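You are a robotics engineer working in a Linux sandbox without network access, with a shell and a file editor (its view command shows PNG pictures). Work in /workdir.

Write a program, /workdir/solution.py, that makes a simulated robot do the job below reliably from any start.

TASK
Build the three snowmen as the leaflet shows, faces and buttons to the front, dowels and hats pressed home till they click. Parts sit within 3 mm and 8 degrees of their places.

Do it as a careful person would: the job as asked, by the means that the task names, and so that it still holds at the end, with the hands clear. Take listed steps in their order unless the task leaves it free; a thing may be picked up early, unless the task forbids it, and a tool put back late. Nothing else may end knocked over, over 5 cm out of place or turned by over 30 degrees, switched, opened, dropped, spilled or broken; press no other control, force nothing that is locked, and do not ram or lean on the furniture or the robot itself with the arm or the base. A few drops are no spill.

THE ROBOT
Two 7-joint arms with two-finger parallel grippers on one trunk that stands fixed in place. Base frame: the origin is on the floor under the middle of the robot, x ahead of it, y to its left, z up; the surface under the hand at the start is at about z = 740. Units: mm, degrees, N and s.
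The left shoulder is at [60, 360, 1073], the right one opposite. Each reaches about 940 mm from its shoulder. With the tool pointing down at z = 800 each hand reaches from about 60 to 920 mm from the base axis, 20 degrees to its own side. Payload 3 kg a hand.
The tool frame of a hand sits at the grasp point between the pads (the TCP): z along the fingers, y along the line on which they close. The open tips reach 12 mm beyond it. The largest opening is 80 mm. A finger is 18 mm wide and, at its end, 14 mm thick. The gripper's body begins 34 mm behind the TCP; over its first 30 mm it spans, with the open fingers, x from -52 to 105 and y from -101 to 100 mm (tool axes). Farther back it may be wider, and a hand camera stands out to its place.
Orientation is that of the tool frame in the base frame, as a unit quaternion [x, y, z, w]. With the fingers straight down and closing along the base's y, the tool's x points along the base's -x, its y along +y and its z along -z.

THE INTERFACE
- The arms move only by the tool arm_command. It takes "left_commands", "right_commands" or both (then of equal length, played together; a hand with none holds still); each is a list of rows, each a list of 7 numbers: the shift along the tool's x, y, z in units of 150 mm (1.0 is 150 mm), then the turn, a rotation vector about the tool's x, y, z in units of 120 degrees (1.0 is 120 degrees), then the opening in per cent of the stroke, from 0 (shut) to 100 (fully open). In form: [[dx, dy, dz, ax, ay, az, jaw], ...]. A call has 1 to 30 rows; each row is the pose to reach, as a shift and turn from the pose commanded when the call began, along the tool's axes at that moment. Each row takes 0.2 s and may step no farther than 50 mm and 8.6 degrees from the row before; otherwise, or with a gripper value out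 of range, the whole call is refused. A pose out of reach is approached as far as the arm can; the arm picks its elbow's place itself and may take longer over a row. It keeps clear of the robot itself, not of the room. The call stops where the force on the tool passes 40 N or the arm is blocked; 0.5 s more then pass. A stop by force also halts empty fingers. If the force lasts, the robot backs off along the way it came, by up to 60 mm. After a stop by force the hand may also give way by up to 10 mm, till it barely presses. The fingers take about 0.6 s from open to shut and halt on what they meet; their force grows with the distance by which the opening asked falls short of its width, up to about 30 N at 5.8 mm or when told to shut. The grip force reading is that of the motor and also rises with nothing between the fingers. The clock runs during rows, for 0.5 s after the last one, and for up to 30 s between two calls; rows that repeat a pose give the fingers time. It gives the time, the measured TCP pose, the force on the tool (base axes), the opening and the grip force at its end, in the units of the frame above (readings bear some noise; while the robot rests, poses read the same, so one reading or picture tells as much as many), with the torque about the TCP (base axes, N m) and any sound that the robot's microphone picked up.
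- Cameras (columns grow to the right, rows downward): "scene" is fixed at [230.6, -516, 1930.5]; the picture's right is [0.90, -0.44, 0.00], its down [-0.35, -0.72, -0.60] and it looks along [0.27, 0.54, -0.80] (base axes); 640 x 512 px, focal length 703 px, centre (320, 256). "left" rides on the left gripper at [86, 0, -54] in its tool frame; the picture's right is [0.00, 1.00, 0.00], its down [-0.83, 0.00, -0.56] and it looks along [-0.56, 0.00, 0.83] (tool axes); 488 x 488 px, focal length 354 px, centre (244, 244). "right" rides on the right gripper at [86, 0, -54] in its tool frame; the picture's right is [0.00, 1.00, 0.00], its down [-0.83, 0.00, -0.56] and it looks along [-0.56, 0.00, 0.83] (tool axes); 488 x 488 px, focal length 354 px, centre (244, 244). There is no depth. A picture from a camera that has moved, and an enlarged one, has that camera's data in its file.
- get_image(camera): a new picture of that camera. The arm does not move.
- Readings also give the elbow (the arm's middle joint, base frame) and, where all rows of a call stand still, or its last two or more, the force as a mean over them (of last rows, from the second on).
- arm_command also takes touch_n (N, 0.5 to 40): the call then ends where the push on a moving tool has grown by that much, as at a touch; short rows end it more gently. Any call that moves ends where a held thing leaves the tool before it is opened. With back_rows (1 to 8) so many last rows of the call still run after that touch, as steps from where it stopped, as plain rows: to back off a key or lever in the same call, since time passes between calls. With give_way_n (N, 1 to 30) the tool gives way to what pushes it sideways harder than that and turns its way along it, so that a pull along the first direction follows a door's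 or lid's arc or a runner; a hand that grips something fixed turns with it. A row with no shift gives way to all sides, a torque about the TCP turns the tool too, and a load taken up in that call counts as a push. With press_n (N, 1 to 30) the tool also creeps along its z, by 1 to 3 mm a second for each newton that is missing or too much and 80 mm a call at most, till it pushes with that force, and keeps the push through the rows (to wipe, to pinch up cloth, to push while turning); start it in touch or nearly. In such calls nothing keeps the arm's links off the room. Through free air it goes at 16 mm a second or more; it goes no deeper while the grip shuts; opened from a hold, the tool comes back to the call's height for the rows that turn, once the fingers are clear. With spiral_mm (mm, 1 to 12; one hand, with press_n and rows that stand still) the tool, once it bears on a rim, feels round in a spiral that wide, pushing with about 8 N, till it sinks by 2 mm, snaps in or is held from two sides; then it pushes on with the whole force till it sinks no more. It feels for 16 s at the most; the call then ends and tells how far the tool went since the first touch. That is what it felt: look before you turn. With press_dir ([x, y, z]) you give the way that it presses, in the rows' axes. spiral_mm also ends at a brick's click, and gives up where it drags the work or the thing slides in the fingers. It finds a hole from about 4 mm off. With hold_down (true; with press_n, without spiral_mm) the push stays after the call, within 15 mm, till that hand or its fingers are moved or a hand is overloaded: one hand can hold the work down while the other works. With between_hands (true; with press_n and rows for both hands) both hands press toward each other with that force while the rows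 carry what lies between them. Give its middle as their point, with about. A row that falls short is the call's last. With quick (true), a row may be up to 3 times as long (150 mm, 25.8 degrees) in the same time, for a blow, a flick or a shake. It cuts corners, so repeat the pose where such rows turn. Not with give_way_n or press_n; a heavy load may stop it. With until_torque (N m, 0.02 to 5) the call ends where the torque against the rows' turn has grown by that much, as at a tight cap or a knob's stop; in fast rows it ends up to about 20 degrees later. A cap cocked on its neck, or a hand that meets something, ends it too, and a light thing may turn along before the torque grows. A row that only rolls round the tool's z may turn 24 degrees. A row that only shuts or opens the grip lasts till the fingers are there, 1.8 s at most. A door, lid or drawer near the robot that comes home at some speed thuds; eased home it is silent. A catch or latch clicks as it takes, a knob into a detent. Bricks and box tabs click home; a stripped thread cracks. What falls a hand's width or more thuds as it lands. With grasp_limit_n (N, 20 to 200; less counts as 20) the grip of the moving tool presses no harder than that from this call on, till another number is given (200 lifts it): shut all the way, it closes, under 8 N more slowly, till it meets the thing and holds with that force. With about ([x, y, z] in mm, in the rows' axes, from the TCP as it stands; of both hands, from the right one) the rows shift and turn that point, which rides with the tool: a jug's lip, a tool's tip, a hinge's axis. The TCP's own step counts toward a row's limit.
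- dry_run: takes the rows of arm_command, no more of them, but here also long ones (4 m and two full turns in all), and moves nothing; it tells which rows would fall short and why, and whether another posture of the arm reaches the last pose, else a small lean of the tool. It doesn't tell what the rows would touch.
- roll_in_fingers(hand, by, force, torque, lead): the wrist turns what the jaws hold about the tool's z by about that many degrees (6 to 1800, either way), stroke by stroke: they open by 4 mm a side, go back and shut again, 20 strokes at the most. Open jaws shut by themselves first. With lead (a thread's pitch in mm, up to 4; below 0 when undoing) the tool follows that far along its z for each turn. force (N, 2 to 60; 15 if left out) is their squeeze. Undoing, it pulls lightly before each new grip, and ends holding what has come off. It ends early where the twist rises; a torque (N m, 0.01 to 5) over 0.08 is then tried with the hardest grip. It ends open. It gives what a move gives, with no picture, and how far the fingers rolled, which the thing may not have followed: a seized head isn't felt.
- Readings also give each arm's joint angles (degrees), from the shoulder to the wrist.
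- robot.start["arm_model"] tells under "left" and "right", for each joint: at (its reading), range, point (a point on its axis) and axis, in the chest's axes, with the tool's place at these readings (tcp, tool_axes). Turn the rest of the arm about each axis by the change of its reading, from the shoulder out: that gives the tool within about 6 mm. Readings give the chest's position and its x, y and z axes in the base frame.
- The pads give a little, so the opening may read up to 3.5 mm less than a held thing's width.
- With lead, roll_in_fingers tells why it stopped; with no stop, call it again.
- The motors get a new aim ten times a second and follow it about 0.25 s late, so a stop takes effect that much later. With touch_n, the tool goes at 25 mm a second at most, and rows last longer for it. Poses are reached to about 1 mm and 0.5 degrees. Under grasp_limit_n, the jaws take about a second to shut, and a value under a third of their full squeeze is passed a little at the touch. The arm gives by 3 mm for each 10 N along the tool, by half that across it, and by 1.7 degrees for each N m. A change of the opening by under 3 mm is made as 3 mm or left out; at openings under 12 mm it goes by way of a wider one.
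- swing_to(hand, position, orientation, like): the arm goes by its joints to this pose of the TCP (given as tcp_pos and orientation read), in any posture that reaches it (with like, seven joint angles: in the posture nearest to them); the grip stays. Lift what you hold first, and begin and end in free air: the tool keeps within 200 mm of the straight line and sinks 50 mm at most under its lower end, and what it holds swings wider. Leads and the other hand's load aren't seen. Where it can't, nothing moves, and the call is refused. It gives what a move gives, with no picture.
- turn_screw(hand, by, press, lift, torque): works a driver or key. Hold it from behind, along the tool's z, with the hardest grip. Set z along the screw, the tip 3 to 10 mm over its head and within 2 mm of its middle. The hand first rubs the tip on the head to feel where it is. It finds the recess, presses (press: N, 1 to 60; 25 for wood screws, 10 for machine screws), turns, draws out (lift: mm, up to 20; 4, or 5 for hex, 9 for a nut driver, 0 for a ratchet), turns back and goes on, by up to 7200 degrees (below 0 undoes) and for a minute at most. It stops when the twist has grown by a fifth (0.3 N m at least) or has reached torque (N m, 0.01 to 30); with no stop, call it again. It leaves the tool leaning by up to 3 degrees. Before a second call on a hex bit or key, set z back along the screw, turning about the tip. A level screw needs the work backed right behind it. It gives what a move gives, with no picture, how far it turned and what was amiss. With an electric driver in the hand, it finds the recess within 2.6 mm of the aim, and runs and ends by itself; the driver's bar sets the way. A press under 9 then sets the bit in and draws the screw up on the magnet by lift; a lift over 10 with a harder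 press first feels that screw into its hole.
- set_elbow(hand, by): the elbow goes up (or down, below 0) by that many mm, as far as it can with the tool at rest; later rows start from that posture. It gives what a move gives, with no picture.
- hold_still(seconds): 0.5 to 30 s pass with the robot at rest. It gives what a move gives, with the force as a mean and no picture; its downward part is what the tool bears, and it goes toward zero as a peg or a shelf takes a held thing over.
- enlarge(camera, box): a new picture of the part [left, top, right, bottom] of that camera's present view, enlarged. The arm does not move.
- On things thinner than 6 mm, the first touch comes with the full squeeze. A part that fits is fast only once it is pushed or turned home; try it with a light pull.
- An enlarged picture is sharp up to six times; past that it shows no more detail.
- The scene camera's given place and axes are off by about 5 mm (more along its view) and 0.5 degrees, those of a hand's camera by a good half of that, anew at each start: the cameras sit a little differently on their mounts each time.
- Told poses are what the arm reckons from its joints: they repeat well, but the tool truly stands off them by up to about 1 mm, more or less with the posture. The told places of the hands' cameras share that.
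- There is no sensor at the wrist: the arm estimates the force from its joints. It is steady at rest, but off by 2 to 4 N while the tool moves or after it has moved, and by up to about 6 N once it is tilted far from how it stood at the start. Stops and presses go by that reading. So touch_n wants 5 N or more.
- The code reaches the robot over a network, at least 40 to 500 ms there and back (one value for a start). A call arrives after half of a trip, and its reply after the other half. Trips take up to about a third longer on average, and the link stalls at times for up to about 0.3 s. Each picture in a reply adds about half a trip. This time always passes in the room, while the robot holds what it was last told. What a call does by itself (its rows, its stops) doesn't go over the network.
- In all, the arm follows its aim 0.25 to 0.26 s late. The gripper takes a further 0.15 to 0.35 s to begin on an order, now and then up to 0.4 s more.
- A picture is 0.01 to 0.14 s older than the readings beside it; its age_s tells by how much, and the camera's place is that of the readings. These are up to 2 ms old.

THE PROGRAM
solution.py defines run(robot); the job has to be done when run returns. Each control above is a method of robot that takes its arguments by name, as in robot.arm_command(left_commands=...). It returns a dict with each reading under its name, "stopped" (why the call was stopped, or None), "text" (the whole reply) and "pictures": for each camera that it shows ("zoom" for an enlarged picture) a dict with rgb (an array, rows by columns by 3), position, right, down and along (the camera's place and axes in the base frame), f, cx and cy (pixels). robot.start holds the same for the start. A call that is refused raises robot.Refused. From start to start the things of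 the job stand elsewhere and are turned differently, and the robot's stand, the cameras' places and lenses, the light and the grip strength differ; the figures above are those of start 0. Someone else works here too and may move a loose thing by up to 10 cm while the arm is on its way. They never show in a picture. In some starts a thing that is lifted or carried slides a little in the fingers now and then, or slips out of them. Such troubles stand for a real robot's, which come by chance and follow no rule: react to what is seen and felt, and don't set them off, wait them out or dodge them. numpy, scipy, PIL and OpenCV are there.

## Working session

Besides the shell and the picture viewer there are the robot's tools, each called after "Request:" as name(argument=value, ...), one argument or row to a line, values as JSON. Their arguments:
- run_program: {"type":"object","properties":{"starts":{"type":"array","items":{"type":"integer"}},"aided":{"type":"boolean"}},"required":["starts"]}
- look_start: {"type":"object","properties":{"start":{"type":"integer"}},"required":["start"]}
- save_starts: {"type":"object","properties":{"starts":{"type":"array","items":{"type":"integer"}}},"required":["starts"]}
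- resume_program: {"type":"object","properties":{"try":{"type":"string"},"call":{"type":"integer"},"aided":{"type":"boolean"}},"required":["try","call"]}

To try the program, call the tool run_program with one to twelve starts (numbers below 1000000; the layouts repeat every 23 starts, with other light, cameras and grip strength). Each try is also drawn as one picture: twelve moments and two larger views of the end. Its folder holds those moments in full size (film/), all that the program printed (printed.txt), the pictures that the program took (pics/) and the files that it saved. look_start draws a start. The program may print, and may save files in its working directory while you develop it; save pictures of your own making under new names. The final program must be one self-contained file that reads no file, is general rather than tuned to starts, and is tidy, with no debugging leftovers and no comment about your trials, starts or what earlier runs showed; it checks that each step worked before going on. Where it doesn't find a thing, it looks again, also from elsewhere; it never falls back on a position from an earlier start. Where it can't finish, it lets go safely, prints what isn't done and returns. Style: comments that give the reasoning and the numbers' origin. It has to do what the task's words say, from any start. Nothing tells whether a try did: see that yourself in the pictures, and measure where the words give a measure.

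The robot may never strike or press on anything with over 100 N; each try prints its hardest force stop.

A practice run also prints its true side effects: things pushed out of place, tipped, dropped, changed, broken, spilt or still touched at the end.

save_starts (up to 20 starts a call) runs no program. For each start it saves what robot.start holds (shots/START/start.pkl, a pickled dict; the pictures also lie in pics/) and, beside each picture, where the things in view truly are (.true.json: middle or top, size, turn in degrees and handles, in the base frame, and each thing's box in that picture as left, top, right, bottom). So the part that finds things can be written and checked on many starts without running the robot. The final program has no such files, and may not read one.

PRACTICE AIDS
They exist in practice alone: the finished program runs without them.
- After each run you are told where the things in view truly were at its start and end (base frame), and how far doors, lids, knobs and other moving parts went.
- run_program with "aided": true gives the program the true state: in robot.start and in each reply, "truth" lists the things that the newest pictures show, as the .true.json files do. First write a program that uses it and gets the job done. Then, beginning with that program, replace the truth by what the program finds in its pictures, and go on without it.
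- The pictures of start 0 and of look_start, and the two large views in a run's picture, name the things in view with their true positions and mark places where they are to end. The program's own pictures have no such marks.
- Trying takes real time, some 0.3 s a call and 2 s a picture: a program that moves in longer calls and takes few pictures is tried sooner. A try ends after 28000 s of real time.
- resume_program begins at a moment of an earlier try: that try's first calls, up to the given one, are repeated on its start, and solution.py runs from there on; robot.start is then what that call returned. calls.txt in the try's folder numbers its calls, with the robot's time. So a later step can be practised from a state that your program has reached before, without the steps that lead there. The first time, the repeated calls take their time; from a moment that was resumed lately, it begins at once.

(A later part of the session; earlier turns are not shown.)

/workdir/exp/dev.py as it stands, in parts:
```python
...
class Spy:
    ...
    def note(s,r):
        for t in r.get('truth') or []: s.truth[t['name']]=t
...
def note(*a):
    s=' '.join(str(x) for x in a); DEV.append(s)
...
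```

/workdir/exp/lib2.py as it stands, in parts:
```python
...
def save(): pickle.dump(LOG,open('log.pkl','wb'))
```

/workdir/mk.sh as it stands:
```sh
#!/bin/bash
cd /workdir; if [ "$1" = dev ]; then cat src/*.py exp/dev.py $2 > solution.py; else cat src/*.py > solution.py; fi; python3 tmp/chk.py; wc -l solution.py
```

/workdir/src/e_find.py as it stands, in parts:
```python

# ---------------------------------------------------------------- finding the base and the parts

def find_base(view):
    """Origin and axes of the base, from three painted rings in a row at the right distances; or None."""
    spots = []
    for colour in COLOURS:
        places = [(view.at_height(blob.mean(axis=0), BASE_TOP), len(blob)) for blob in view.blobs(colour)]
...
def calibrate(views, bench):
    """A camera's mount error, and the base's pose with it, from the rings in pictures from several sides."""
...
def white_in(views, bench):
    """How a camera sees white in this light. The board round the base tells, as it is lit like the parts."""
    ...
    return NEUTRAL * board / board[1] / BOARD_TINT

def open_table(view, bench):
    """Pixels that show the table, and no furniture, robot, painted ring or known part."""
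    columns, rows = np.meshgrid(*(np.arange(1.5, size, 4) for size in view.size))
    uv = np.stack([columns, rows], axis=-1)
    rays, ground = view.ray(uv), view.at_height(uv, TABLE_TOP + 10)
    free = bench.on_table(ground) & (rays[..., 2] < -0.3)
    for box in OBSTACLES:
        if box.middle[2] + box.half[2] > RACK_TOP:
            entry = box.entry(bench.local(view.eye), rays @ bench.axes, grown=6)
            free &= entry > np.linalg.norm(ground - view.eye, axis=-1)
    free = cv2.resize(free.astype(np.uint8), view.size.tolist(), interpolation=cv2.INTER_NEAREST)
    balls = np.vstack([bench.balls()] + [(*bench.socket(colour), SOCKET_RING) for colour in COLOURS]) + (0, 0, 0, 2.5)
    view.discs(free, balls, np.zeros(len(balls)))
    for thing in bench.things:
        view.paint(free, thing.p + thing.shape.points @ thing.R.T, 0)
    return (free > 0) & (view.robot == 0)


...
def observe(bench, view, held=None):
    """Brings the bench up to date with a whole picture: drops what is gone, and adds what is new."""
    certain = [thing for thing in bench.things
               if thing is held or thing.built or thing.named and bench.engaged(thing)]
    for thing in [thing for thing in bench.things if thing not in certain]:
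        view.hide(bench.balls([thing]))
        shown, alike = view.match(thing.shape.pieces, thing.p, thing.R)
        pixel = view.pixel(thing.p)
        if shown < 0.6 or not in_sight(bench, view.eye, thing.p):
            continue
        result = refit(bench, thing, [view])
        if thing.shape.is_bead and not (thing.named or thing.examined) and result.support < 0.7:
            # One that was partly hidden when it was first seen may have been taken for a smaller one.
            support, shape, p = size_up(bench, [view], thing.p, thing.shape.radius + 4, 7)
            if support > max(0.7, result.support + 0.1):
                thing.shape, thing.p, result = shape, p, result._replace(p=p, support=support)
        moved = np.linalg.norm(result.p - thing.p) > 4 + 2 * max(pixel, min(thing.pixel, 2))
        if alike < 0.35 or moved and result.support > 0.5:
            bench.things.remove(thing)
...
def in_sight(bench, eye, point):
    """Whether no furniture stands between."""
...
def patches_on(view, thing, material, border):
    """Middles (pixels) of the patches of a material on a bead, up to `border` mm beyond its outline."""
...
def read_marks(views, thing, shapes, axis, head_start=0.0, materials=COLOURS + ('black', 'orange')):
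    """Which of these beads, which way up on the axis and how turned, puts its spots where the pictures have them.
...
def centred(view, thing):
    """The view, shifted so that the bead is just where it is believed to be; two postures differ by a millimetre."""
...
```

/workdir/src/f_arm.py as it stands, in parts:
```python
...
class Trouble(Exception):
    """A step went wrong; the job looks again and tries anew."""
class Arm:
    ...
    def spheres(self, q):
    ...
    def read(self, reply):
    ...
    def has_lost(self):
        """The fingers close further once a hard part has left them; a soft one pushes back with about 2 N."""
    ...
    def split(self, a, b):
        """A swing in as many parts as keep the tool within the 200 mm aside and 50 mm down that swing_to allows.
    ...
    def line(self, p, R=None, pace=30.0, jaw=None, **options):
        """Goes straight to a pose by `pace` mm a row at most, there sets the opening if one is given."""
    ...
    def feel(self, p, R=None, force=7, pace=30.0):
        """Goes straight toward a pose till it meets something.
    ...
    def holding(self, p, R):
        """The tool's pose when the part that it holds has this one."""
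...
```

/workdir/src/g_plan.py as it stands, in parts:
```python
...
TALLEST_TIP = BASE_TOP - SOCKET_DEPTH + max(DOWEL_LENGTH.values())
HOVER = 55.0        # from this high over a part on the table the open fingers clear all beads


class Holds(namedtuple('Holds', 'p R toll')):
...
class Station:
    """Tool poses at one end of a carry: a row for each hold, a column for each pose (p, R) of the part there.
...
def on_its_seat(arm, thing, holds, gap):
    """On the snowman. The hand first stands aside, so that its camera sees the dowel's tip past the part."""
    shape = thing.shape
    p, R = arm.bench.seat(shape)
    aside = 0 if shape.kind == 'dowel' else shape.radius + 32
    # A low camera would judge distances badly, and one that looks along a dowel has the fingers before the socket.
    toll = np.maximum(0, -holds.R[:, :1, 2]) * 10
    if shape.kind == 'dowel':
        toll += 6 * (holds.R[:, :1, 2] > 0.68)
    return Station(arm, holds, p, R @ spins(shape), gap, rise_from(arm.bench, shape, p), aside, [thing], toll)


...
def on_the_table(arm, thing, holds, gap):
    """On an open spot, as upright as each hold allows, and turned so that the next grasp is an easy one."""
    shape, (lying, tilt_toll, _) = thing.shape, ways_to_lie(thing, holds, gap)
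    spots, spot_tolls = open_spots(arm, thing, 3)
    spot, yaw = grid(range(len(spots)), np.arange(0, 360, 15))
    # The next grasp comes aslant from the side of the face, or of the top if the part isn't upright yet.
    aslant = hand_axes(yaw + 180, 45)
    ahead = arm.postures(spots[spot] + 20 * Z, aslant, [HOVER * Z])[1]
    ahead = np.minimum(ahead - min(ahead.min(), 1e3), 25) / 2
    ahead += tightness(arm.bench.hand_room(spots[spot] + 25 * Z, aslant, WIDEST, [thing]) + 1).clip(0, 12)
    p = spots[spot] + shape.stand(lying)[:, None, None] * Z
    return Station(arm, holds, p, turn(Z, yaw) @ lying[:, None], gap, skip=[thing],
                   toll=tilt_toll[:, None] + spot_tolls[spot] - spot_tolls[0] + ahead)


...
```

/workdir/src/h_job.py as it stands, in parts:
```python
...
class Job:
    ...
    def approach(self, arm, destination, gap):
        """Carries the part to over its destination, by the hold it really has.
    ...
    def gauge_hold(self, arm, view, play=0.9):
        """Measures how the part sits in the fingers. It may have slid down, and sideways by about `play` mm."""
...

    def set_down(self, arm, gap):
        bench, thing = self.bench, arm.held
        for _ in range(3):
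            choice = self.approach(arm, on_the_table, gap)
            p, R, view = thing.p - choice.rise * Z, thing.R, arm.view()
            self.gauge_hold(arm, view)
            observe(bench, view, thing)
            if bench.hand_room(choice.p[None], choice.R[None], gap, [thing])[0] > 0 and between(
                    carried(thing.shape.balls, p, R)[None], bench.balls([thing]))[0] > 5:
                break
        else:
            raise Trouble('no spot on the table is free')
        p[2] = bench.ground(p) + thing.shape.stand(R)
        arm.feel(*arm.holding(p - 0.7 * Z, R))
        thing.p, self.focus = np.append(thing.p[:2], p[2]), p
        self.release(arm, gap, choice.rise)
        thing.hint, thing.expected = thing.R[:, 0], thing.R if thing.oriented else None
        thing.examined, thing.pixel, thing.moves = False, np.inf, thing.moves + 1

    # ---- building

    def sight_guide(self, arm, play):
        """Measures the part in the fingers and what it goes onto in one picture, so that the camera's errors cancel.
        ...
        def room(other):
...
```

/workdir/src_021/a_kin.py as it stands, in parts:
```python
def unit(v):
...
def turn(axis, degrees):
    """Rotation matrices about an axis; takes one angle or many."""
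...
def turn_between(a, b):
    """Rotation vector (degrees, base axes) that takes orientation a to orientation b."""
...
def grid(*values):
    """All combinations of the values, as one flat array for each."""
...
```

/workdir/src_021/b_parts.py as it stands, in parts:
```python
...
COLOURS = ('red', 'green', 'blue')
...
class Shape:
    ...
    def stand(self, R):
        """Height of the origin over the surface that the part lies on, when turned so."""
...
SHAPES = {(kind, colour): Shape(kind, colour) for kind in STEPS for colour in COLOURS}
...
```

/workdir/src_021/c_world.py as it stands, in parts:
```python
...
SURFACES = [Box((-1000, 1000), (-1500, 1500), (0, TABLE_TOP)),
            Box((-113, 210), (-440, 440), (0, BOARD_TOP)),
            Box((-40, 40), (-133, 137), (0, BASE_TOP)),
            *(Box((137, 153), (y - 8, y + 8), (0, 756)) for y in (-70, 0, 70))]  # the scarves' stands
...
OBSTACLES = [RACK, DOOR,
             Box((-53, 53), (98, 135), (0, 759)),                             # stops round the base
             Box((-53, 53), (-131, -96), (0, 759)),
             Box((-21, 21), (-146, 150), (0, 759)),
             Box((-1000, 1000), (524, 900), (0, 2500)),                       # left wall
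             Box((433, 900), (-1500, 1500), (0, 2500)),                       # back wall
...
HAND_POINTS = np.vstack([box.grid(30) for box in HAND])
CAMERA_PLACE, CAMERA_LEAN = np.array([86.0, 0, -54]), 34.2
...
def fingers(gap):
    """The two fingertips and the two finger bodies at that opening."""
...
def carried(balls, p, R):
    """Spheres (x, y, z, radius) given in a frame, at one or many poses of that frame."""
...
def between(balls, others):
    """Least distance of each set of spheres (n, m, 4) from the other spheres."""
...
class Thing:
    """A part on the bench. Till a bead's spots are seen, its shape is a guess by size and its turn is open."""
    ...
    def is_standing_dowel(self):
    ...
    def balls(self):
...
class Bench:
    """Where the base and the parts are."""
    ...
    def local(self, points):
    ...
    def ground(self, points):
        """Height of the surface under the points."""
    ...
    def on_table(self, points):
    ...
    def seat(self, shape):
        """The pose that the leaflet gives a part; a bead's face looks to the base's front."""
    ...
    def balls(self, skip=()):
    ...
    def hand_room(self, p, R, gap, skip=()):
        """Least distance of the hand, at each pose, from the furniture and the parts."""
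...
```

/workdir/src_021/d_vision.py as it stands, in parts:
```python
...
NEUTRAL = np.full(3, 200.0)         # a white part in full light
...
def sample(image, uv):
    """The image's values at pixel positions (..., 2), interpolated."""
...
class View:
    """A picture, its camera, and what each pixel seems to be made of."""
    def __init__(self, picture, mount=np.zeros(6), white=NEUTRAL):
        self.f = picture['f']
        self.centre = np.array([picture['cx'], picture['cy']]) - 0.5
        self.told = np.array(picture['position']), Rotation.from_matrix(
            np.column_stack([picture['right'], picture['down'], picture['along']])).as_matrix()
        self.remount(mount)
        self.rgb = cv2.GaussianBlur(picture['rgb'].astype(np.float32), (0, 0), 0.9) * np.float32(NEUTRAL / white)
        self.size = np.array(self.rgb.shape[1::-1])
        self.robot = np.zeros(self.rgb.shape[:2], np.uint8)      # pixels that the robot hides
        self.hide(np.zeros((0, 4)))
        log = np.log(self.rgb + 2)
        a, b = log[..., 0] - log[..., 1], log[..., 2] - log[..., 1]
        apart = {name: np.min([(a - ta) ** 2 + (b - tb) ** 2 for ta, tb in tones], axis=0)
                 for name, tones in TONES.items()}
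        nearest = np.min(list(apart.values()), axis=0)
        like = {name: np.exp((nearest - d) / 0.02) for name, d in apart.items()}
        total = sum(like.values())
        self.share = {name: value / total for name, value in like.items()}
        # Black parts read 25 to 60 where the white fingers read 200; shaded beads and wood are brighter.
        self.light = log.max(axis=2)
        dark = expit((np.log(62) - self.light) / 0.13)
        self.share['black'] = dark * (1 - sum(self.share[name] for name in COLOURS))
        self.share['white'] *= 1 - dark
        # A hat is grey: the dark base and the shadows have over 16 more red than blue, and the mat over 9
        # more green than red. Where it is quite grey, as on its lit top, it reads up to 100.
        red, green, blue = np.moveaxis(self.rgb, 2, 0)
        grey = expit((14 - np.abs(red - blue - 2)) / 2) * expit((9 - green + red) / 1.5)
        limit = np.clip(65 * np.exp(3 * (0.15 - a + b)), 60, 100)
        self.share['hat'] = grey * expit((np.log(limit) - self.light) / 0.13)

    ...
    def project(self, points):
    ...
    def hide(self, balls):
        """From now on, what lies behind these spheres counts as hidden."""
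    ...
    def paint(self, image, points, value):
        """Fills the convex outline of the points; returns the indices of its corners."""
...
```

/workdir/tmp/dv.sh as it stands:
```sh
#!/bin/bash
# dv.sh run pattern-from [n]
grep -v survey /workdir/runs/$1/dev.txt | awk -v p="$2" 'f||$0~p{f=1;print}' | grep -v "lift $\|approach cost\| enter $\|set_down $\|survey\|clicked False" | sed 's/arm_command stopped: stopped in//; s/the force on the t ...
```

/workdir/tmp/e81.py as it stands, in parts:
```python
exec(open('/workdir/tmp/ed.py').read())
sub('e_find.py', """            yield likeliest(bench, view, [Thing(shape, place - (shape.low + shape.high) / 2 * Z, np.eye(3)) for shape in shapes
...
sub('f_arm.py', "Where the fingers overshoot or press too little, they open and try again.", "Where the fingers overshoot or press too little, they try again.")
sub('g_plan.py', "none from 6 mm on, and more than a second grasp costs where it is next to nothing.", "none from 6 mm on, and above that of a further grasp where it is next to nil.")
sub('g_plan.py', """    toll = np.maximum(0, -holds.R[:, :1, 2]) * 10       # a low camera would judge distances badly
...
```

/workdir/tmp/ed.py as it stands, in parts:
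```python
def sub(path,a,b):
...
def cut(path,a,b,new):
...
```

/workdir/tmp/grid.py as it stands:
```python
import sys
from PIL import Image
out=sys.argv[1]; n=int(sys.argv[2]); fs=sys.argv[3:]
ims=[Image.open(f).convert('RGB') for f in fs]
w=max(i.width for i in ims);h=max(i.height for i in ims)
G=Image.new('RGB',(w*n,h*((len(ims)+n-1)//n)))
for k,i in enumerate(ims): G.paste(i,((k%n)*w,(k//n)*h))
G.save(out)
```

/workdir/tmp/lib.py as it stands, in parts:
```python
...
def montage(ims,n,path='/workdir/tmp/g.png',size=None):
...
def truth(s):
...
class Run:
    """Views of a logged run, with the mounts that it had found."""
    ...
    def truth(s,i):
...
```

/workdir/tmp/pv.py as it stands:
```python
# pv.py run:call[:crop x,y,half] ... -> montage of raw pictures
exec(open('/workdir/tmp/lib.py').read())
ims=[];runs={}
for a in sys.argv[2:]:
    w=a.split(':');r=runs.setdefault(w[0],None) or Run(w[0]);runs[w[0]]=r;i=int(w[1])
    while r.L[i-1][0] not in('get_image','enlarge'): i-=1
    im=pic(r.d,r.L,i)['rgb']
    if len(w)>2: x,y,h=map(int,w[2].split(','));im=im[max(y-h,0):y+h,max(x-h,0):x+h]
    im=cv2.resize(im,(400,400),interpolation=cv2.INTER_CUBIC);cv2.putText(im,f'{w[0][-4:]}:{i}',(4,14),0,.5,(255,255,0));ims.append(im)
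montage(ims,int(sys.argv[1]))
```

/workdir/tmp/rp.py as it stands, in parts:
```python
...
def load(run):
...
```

```bash
cd /workdir && cat > tmp/t85.py <<'EOF'
exec(open('/workdir/tmp/lib.py').read())
for run,c,name in(('015_start29',518,'green cheeked head'),('027_start92',175,'blue buttoned ball'),('027_start98',542,'green cheeked head')):
    r=Run(run);print(run)
    for i in range(c-2,c+4):
        n,k,x=r.L[i-1]
        if 'left_tcp_pos' in x: print('  ',i,n,x['left_tcp_pos'],x['left_force'],x['left_moment'],x['left_grip_width'],x['left_elbow'],(x['stopped'] or '')[:30])
        else: print('  ',i,n,[(t['centre'],t['tilt']) for t in x.get('truth') or [] if t['name']==name])
    T=r.truth(c+12);p=np.array(r.L[c-1][2]['left_tcp_pos'])
    print('   near',[(n,t['centre']) for n,t in T.items() if np.linalg.norm(np.array(t['centre'])-p)<130],r.bench.origin)
    x=r.L[c-1][2];a=r.arms['left'];a.read(x)
    print('   hand room',[round(float(r.bench.room(carried(np.column_stack([HAND_POINTS,0*HAND_POINTS[:,0]]),a.p[None],a.R[None]),[b])[0]),1) for b in SURFACES[:2]+OBSTACLES], 'limbs',[round(float(r.bench.room(a.spheres(a.q),[b])[0]),1) for b in SURFACES[:2]+OBSTACLES])
EOF
python3 tmp/t85.py; python3 tmp/pv.py 3 015_start29:517 027_start92:174 027_start98:541
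```

```text
015_start29
   516 swing_to [488.3, 439.5, 814.7] [-1.8, 1.8, -0.5] [-0.01, -0.2, -0.22] 30.4 [218.8, 265.0, 1341.9] 
   517 get_image [([489.0, 447.0, 804.0], 90)]
   518 arm_command [488.5, 439.6, 772.0] [-1.1, 2.4, 0.7] [-0.17, -0.14, -0.29] 30.4 [255.9, 256.0, 1313.1] stopped in row 2 (left hand): 
   519 arm_command [488.6, 439.5, 771.8] [-1.9, 1.6, 1.6] [-0.11, -0.18, -0.29] 30.4 [255.9, 256.0, 1313.1] stopped in row 1 (left hand): 
   520 arm_command [488.7, 439.7, 771.8] [-1.6, 1.9, 1.3] [-0.12, -0.17, -0.28] 43.5 [255.9, 256.0, 1313.1] 
   521 arm_command [487.8, 439.5, 826.8] [-1.5, 1.2, -1.3] [0.07, -0.16, -0.27] 80.0 [207.1, 267.0, 1349.0] 
   near [('green cheeked head', [514.0, 369.0, 753.0])] [649.5 224.7   0. ]
   hand room [40.1, 48.0, 60.0, 60.0, 53.6, 60.0, 60.0, 60.0, 60.0, 60.0, 60.0, 60.0, 60.0, 60.0, 60.0, 60.0, 60.0] limbs [60.0, 60.0, 60.0, 60.0, 60.0, 60.0, 60.0, 60.0, 60.0, 60.0, 60.0, 60.0, 60.0, 60.0, 60.0, 60.0, 60.0]
027_start92
   173 swing_to [540.5, 514.9, 824.4] [0.1, -0.7, -0.1] [0.1, 0.11, 0.1] 37.6 [232.8, 420.9, 1343.1] 
   174 get_image [([541.0, 516.0, 822.0], 0)]
   175 arm_command [540.9, 514.8, 781.6] [-0.9, 0.9, 1.8] [-0.01, 0.07, -0.02] 37.0 [259.9, 432.8, 1321.0] stopped in row 2 (left hand): 
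   176 arm_command [540.8, 514.7, 781.6] [-0.7, 1.0, 0.8] [-0.11, -0.04, -0.02] 37.0 [259.9, 432.8, 1321.0] stopped in row 1 (left hand): 
   177 arm_command [540.9, 514.7, 781.6] [-0.7, 1.0, 0.9] [-0.11, -0.04, -0.01] 51.0 [259.9, 432.8, 1321.0] 
   178 arm_command [541.2, 514.6, 836.3] [0.5, -0.9, 0.1] [0.0, 0.12, 0.0] 80.0 [225.0, 418.9, 1347.9] 
   near [('blue buttoned ball', [540.0, 520.0, 768.0])] [600.  174.6   0. ]
   hand room [60.0, 59.0, 60.0, 60.0, 60.0, 60.0, 60.0, 60.0, 60.0, 60.0, 60.0, 60.0, 60.0, 60.0, 60.0, 60.0, 60.0] limbs [60.0, 60.0, 60.0, 60.0, 60.0, 60.0, 60.0, 60.0, 60.0, 60.0, 60.0, 60.0, 58.6, 60.0, 60.0, 60.0, 60.0]
027_start98
   540 swing_to [466.8, 565.1, 815.8] [0.1, -1.0, -1.3] [0.08, 0.14, -0.01] 29.8 [219.9, 414.0, 1353.1] 
   541 get_image [([474.0, 563.0, 805.0], 68)]
   542 arm_command [467.5, 565.3, 769.4] [-1.9, -3.1, -1.4] [0.16, -0.24, 0.25] 29.8 [257.9, 422.0, 1324.9] stopped in row 2 (left hand): 
   543 arm_command [467.2, 565.2, 768.5] [-2.4, -1.0, -1.2] [0.05, -0.23, -0.13] 29.8 [258.9, 422.1, 1325.0] stopped in row 1 (left hand): 
   544 arm_command [467.3, 565.2, 768.6] [-2.3, -1.0, -1.1] [0.04, -0.21, -0.11] 42.7 [258.9, 422.1, 1325.0] 
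   545 arm_command [467.2, 565.2, 823.9] [-0.3, -0.7, -1.4] [-0.03, 0.02, -0.12] 79.7 [213.1, 411.1, 1356.9] 
   near [('green cheeked head', [471.0, 563.0, 753.0])] [649.4 225.1   0. ]
   hand room [28.6, 60.0, 60.0, 60.0, 60.0, 60.0, 60.0, 60.0, 60.0, 60.0, 60.0, 60.0, 60.0, 60.0, 60.0, 60.0, 60.0] limbs [60.0, 60.0, 60.0, 60.0, 60.0, 60.0, 60.0, 60.0, 60.0, 60.0, 60.0, 60.0, 60.0, 60.0, 60.0, 60.0, 60.0]
```

View /workdir/tmp/g.png

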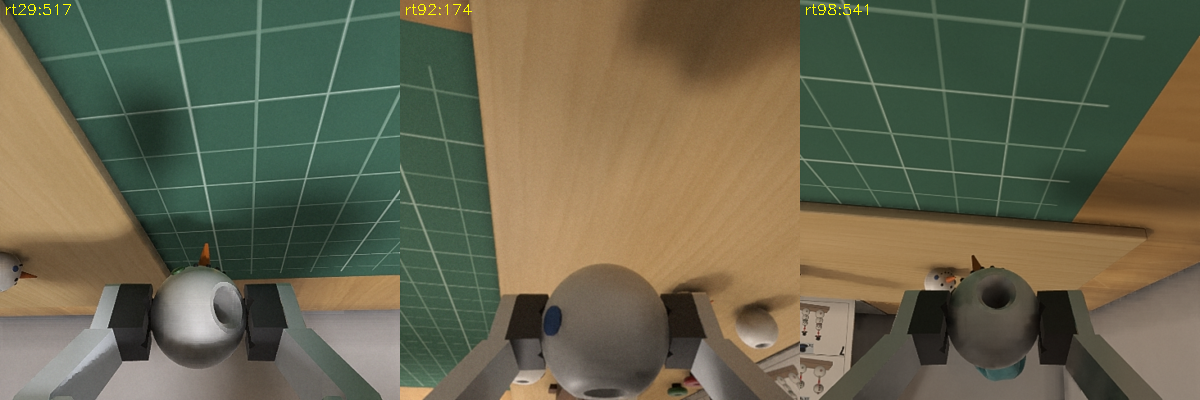

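```bash
cd /workdir && cat > tmp/t86.py <<'EOF'
import sys,os,json,numpy as np
from PIL import Image,ImageDraw
d='/workdir/runs/%s/pics/'%sys.argv[1];P=np.array(eval(sys.argv[2]),float);out=[]
for f in sorted(os.listdir(d),key=lambda f:int(f.split('_')[0])):
    if f.endswith('zoom.json'):
        j=json.load(open(d+f));v=P-j['position'];z=v@j['along'];u=j['cx']+j['f']*(v@j['right'])/z;w=j['cy']+j['f']*(v@j['down'])/z
        if z>0 and abs(u-244)<60 and abs(w-244)<70 and z<320 and j['along'][2]>-0.85 and int(f.split('_')[0])>int(sys.argv[3]): out.append(f[:-5])
print(out)
ims=[Image.open(d+f+'.png').convert('RGB').resize((330,330)) for f in out]
G=Image.new('RGB',(330*5,330*((len(ims)+4)//5)))
for k,i in enumerate(ims): ImageDraw.Draw(i).text((3,3),out[k],fill='yellow');G.paste(i,((k%5)*330,k//5*330))
G.save('/workdir/tmp/g.png')
EOF
python3 tmp/t86.py 028_start101 650,121,875 500; cp tmp/g.png tmp/g1.png; python3 tmp/t86.py 028_start101 650,38,861 500; python3 tmp/grid.py tmp/g2.png 1 tmp/g1.png tmp/g.png
```

```text
['511_zoom', '597_zoom', '665_zoom', '668_zoom', '671_zoom', '687_zoom']
['541_zoom', '616_zoom', '734_zoom', '736_zoom', '749_zoom', '751_zoom', '753_zoom', '765_zoom']
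```

View /workdir/tmp/g2.png

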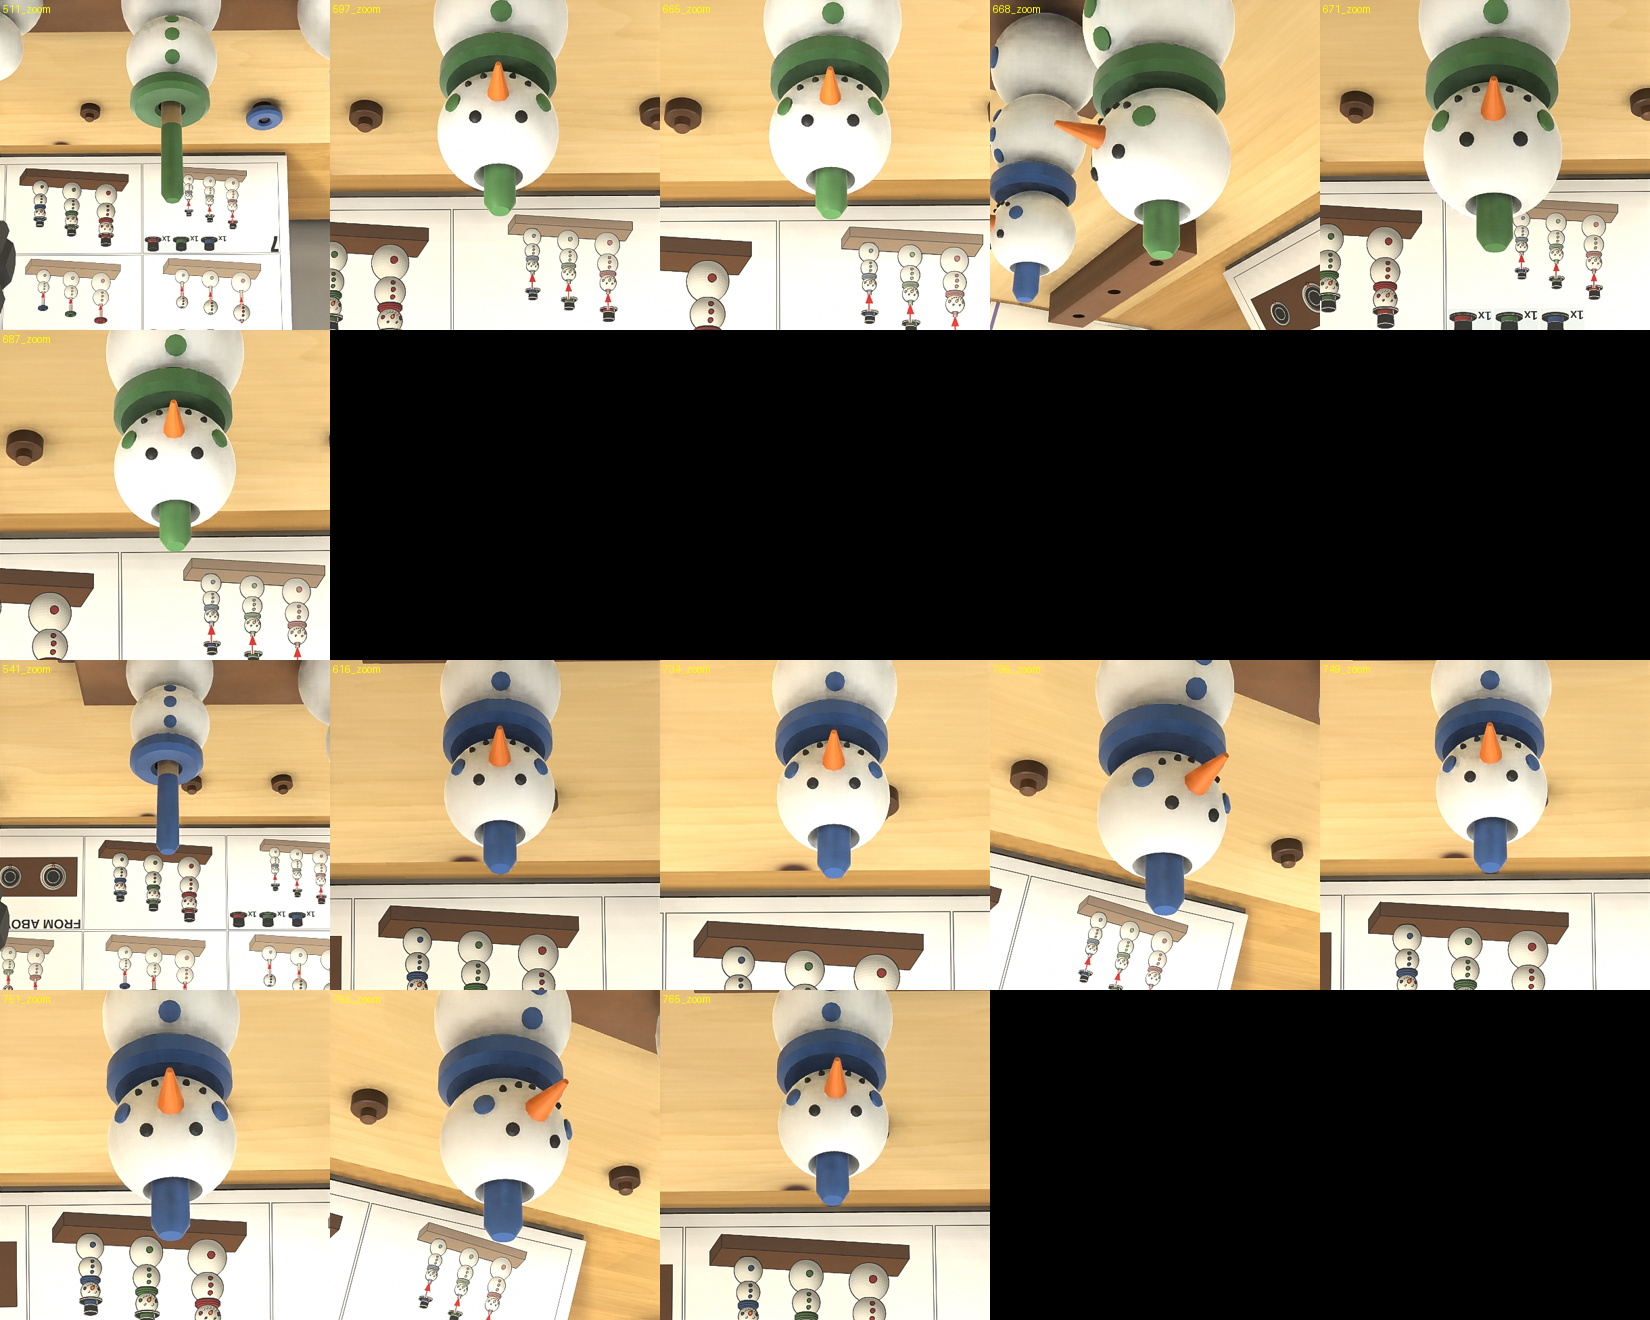

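```bash
cd /workdir && cat > tmp/pl.py <<'EOF'
# views from a clean run's pics folder
exec(open('/workdir/tmp/lib.py').read())
import os
class Pics:
    def __init__(s,run):
        s.d='/workdir/runs/%s/pics/'%run
        s.fs=sorted((f[:-4] for f in os.listdir(s.d) if f.endswith('.png')),key=lambda f:int(f.split('_')[0]))
        b=s.bench=Bench();z=[f for f in s.fs if 'zoom' in f];s.cal={}
        b.origin,b.axes=find_base(s.raw(z[0]))
        first_right=next(int(f.split('_')[0]) for f in s.fs if 'right' in f and not f.startswith('00'))
        for h,zz in (('left',z[:4]),('right',[f for f in z if int(f.split('_')[0])<first_right][-4:])):
            vs=[s.raw(f) for f in zz];r=calibrate(vs,b)
            if r: m,b.origin,b.axes=r
            else: m=np.zeros(6)
            s.cal[h]=m,white_in(vs,b)
    def raw(s,f,mount=np.zeros(6),white=NEUTRAL):
        j=json.load(open(s.d+f+'.json'));j['rgb']=np.array(Image.open(s.d+f+'.png').convert('RGB'));v=View(j,mount,white)
        if 'zoom' not in f:
            R=np.column_stack([j['right'],j['down'],j['along']])@np.array([[0,1,0],[-.83,0,-.56],[-.56,0,.83]]);R=Rotation.from_matrix(R).as_matrix();p=np.array(j['position'])-R@CAMERA_PLACE
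            for box in fingers(80): v.paint(v.robot,p+(box.middle+(box.grid()-box.middle)*(1+1.2/box.half))@R.T,1)
        v.hide(np.zeros((0,4)));return v
    def view(s,f,h='left'): return s.raw(f,*s.cal[h])
EOF
cat > tmp/t87.py <<'EOF'
exec(open('/workdir/tmp/pl.py').read())
P=Pics('028_start101');b=P.bench;print(P.cal);ims=[]
for f,c in (('597_zoom','green'),('665_zoom','green'),('687_zoom','green'),('616_zoom','blue'),('734_zoom','blue'),('749_zoom','blue')):
    v=P.view(f);sh=SHAPES['head',c];t=Thing(sh,*b.seat(sh));v=centred(v,t)
    pts=np.array([t.p+t.R@m[1] for m in sh.marks[2:]])
    print(f,sample(v.rgb,v.project(pts)).round().tolist(),[(round(s,2),np.linalg.norm(turn_between(R,t.R)).round()) for s,_,R in read_marks([v],t,[sh],Z,1.0,('black','orange'))],[len(patches_on(v,t,m,13 if m=='orange' else 2)) for m in('black','orange')])
    ims.append(np.clip(np.dstack([v.share['orange'],v.share['black'],v.share['white']])*255,0,255).astype(np.uint8))
montage(ims,3,size=400)
EOF
python3 tmp/t87.py; grep -n "'black'" src/*.py
```

```text
{'left': (array([-1.14,  3.61, -2.8 ,  0.17, -0.11,  0.19]), array([197.06, 200.  , 191.98])), 'right': (array([-1.47,  0.9 ,  2.51,  0.18,  0.13, -0.  ]), array([200.32, 200.  , 198.19]))}
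597_zoom [[56.0, 53.0, 51.0], [63.0, 58.0, 55.0], [258.0, 159.0, 81.0]] [(np.float64(2.72), np.float64(0.0)), (np.float64(-1.0), np.float64(180.0))] [2, 1]
665_zoom [[63.0, 61.0, 59.0], [67.0, 62.0, 60.0], [258.0, 169.0, 86.0]] [(np.float64(0.0), np.float64(180.0)), (np.float64(-1.0), np.float64(180.0))] [0, 1]
687_zoom [[59.0, 56.0, 55.0], [60.0, 56.0, 54.0], [257.0, 150.0, 70.0]] [(np.float64(0.74), np.float64(1.0)), (np.float64(-1.0), np.float64(180.0))] [1, 2]
616_zoom [[51.0, 49.0, 48.0], [56.0, 50.0, 45.0], [250.0, 138.0, 74.0]] [(np.float64(2.86), np.float64(0.0)), (np.float64(-1.0), np.float64(180.0))] [2, 1]
734_zoom [[61.0, 58.0, 58.0], [66.0, 58.0, 53.0], [259.0, 157.0, 83.0]] [(np.float64(0.0), np.float64(180.0)), (np.float64(-1.0), np.float64(180.0))] [0, 1]
749_zoom [[61.0, 59.0, 58.0], [64.0, 57.0, 53.0], [258.0, 144.0, 70.0]] [(np.float64(0.0), np.float64(180.0)), (np.float64(-1.0), np.float64(180.0))] [0, 1]
src/b_parts.py:113:            self.marks += [('black', (r + 1) * direction(side, 19.3)) for side in (-22, 22)]
src/d_vision.py:50:        self.share['black'] = dark * (1 - sum(self.share[name] for name in COLOURS))
src/e_find.py:265:                plain = sample(view.share['white'], uv[1]) * sample(view.share['white'] + view.share['black'], uv[0])
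src/e_find.py:281:def read_marks(views, thing, shapes, axis, head_start=0.0, materials=COLOURS + ('black', 'orange')):
src/h_job.py:438:            materials = ('black', 'orange') if shape.kind == 'head' else (shape.colour,)
```

View /workdir/tmp/g.png

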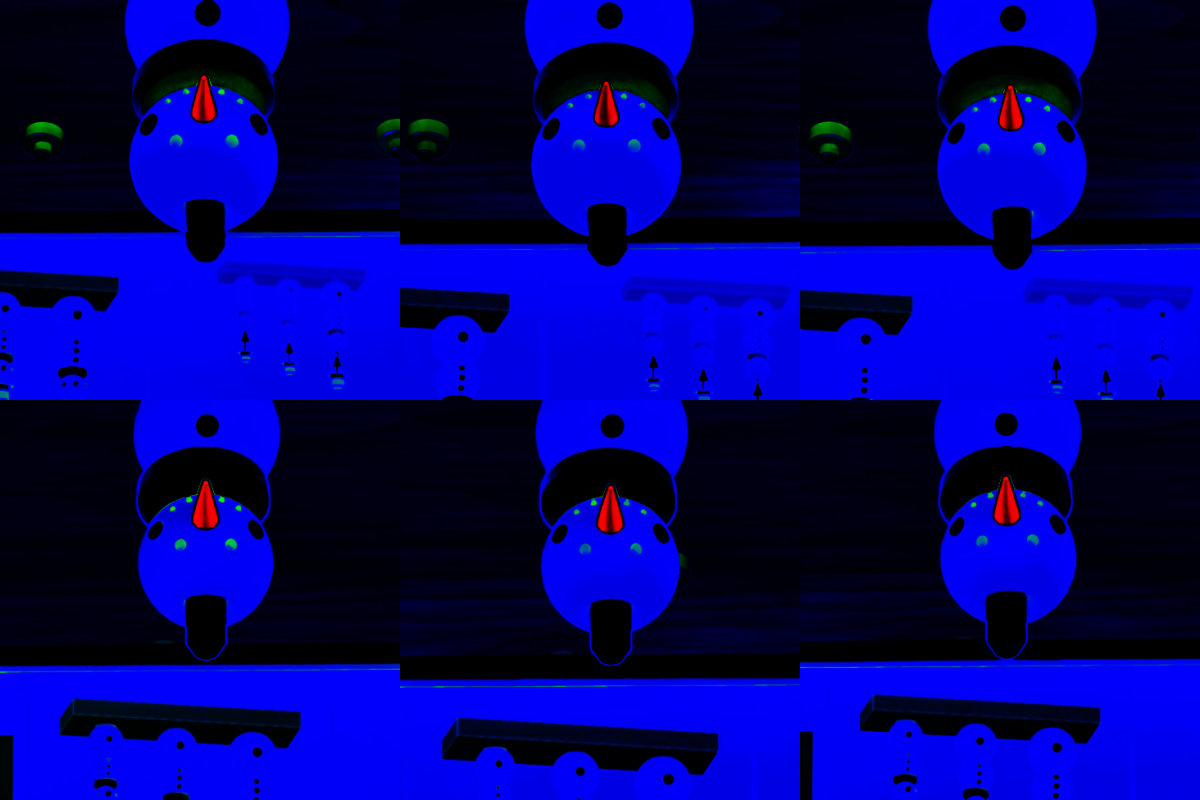

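```bash
cd /workdir && cat > tmp/e88.py <<'EOF'
exec(open('/workdir/tmp/ed.py').read())
sub('d_vision.py', """        dark = expit((np.log(62) - self.light) / 0.13)
        self.share['black'] = dark * (1 - sum(self.share[name] for name in COLOURS))
        self.share['white'] *= 1 - dark
""", """        self.share['white'] *= expit((self.light - np.log(62)) / 0.13)
        # A bright camera lifts an eye above that, but not above a third of the bead beside it.
        limit = np.maximum(np.log(62), cv2.dilate(self.light, np.ones((31, 31))) - 1)
        self.share['black'] = expit((limit - self.light) / 0.13) * (1 - sum(self.share[name] for name in COLOURS))
""")
sub('e_find.py', """                plain = sample(view.share['white'], uv[1]) * sample(view.share['white'] + view.share['black'], uv[0])
""", """                plain = np.minimum(sample(view.share['white'], uv[0]) + sample(view.share['black'], uv[0]), 1)
                plain *= sample(view.share['white'], uv[1])
""")
sub('e_find.py', "free = bench.on_table(ground) & (rays[..., 2] < -0.3)", "free = bench.on_table(ground) & (rays[..., 2] < -LEAST_DIP)")
sub('e_find.py', """# ---------------------------------------------------------------- finding the base and the parts

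""", """# ---------------------------------------------------------------- finding the base and the parts

LEAST_DIP = 0.3     # a line of sight that sinks by less than this share of its length places things badly


""")
sub('e_find.py', """        if shown < 0.6 or not in_sight(bench, view.eye, thing.p):
            continue
""", """        glancing = unit(thing.p - view.eye)[2] > -LEAST_DIP and not thing.is_standing_dowel()
        if shown < 0.6 or glancing or not in_sight(bench, view.eye, thing.p):
            continue
""")
sub('g_plan.py', """    return Station(arm, holds, p, turn(Z, yaw) @ lying[:, None], gap, skip=[thing],
                   toll=tilt_toll[:, None] + spot_tolls[spot] - spot_tolls[0] + ahead)
""", """    return Station(arm, holds, p, turn(Z, yaw) @ lying[:, None], gap, HOVER, shape.radius + ASIDE, [thing],
                   tilt_toll[:, None] + spot_tolls[spot] - spot_tolls[0] + ahead)
""")
sub('g_plan.py', "aside = 0 if shape.kind == 'dowel' else shape.radius + 32", "aside = 0 if shape.kind == 'dowel' else shape.radius + ASIDE")
sub('g_plan.py', """the open fingers clear all beads
""", """the open fingers clear all beads
ASIDE = 32.0        # a held part this far beside its destination leaves the camera a free view of it
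""")
sub('g_plan.py', '''"""On the snowman. The hand first stands aside, so that its camera sees the dowel's tip past the part."""''', '''"""On the snowman, from above the dowel's tip."""''')
cut('h_job.py', "    def set_down(self, arm, gap):", "        thing.p, self.focus = np.append(thing.p[:2], p[2]), p", '''    def set_down(self, arm, gap):
        """Puts the held part on a spot that a picture shows to be free."""
        bench, thing = self.bench, arm.held
        for _ in range(4):
            choice = self.approach(arm, on_the_table, gap)
            p, R, view = thing.p + choice.p - arm.p, thing.R, arm.view()
            p[2] = bench.ground(p) + thing.shape.stand(R)
            self.gauge_hold(arm, view)
            observe(bench, view, thing)
            room = between(carried(thing.shape.balls, p, R)[None], bench.balls([thing]))[0]
            if room > 5 and bench.hand_room(choice.p[None], choice.R[None], gap, [thing])[0] > 0:
                above = arm.holding(p + choice.rise * Z, R)
                arm.line(*above)
                arm.feel(*arm.holding(p - 0.7 * Z, R))
                # A part slides in the fingers by some 15 mm at most. Stopped higher, it has met an unseen one.
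                if thing.p[2] < p[2] + 18 or arm.has_lost():
                    break
                arm.line(*above)
                bench.things.append(Thing(SHAPES['ball', 'red'], p, np.eye(3)))
        else:
            raise Trouble('no spot on the table is free')
''')
EOF
python3 tmp/e88.py; sed -n '/def set_down/,/# ---- building/p' src/h_job.py; python3 tmp/t87.py; cat tmp/ed.py
```

```text
    def set_down(self, arm, gap):
        """Puts the held part on a spot that a picture shows to be free."""
        bench, thing = self.bench, arm.held
        for _ in range(4):
            choice = self.approach(arm, on_the_table, gap)
            p, R, view = thing.p + choice.p - arm.p, thing.R, arm.view()
            p[2] = bench.ground(p) + thing.shape.stand(R)
            self.gauge_hold(arm, view)
            observe(bench, view, thing)
            room = between(carried(thing.shape.balls, p, R)[None], bench.balls([thing]))[0]
            if room > 5 and bench.hand_room(choice.p[None], choice.R[None], gap, [thing])[0] > 0:
                above = arm.holding(p + choice.rise * Z, R)
                arm.line(*above)
                arm.feel(*arm.holding(p - 0.7 * Z, R))
                # A part slides in the fingers by some 15 mm at most. Stopped higher, it has met an unseen one.
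                if thing.p[2] < p[2] + 18 or arm.has_lost():
                    break
                arm.line(*above)
                bench.things.append(Thing(SHAPES['ball', 'red'], p, np.eye(3)))
        else:
            raise Trouble('no spot on the table is free')
        thing.p, self.focus = np.append(thing.p[:2], p[2]), p
        self.release(arm, gap, choice.rise)
        thing.hint, thing.expected = thing.R[:, 0], thing.R if thing.oriented else None
        thing.examined, thing.pixel, thing.moves = False, np.inf, thing.moves + 1

    # ---- building
{'left': (array([-1.14,  3.61, -2.8 ,  0.17, -0.11,  0.19]), array([197.06, 200.  , 191.98])), 'right': (array([-1.47,  0.9 ,  2.51,  0.18,  0.13, -0.  ]), array([200.32, 200.  , 198.19]))}
597_zoom [[56.0, 53.0, 51.0], [63.0, 58.0, 55.0], [258.0, 159.0, 81.0]] [(np.float64(2.79), np.float64(0.0)), (np.float64(-1.0), np.float64(180.0))] [3, 1]
665_zoom [[63.0, 61.0, 59.0], [67.0, 62.0, 60.0], [258.0, 169.0, 86.0]] [(np.float64(2.77), np.float64(0.0)), (np.float64(-1.0), np.float64(180.0))] [2, 1]
687_zoom [[59.0, 56.0, 55.0], [60.0, 56.0, 54.0], [257.0, 150.0, 70.0]] [(np.float64(2.56), np.float64(0.0)), (np.float64(-1.0), np.float64(180.0))] [3, 2]
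616_zoom [[51.0, 49.0, 48.0], [56.0, 50.0, 45.0], [250.0, 138.0, 74.0]] [(np.float64(2.85), np.float64(0.0)), (np.float64(-1.0), np.float64(180.0))] [2, 1]
734_zoom [[61.0, 58.0, 58.0], [66.0, 58.0, 53.0], [259.0, 157.0, 83.0]] [(np.float64(2.69), np.float64(0.0)), (np.float64(-1.0), np.float64(180.0))] [4, 1]
749_zoom [[61.0, 59.0, 58.0], [64.0, 57.0, 53.0], [258.0, 144.0, 70.0]] [(np.float64(2.77), np.float64(1.0)), (np.float64(-1.0), np.float64(180.0))] [2, 1]
def sub(path,a,b):
    path='/workdir/src/'+path
    s=open(path).read(); assert s.count(a)==1,(path,s.count(a),a); open(path,'w').write(s.replace(a,b))
def cut(path,a,b,new):
    path='/workdir/src/'+path
    s=open(path).read(); i=s.index(a); j=s.index(b,i) if b else len(s); open(path,'w').write(s[:i]+new+s[j:])
```

```bash
cd /workdir && cat > exp/blind.py <<'EOF'

# ---- fault injection: the first set-down is aimed at a bead that is taken off the map
_set_down, _open_spots, _obs = Job.set_down, open_spots, observe
INJ={'n':0}
def set_down(self,arm,gap):
    global open_spots, observe
    b=self.bench
    loose=[t for t in b.things if t is not arm.held and t.shape.is_bead and not t.built]
    if INJ['n']<2 and len(loose)>1:
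        def room(t): return min(cdist([t.p],b.balls([t,arm.held])[:,:3]).min(),110)-np.linalg.norm(b.local(t.p)[:2]-(-80,250))/8
        t=max(loose,key=room);b.things.remove(t);blind=INJ['n']==1;INJ['n']+=1
        note('INJECT',t.shape.name,t.p,'blind' if blind else 'seeing')
        def once(arm,thing,count):
            global open_spots
            open_spots=_open_spots
            return np.array([[t.p[0]+6,t.p[1]-5,b.ground(t.p)]]),np.zeros(1)
        open_spots=once
        if blind:
            def skip(*a):
                global observe
                observe=_obs
            observe=skip
    try: return _set_down(self,arm,gap)
    finally: open_spots,observe=_open_spots,_obs
Job.set_down=set_down
EOF
./mk.sh dev exp/blind.py; cp -r src src_022; tmp/../tmp/dv.sh 027_start100 set_down 3 | head; grep -c set_down runs/02[67]*/dev.txt | tr '\n' ' '
```

```text
unused: ['time'] ['misses', 'clearness', 'new', 'fitted', 'once']
2375 solution.py
[147-160] t274 examine green ball [561.2 404.3 770.1] tilt 0.0 yaw -135.1 | T [561.0, 406.0, 770.0] 0 -135.0
[160-167] t289 grasp green ball left on_its_seat cost 20 [-40, 57, 0] hold [-4. 0. 6.] w 45.8/47.0
[177-177] t304 gauge_hold hold [-3.6 -0.4 5.5] axis [0.837, 0.001, -0.548] w 45.8 tool [5, 57, 0]
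runs/026_start1007/dev.txt:1 runs/026_start1021/dev.txt:5 runs/026_start1115/dev.txt:6 runs/026_start72/dev.txt:2 runs/026_start74/dev.txt:4 runs/026_start79/dev.txt:3 runs/026_start81/dev.txt:8 runs/026_start82/dev.txt:3 runs/026_start83/dev.txt:2 runs/026_start84/dev.txt:4 runs/026_start85/dev.txt:2 runs/026_start86/dev.txt:3 runs/027_start100/dev.txt:11 runs/027_start87/dev.txt:2 runs/027_start88/dev.txt:7 runs/027_start89/dev.txt:3 runs/027_start90/dev.txt:3 runs/027_start91/dev.txt:8 runs/027_start92/dev.txt:4 runs/027_start93/dev.txt:6 runs/027_start94/dev.txt:2 runs/027_start96/dev.txt:2 runs/027_start98/dev.txt:5 runs/027_start99/dev.txt:2 
```

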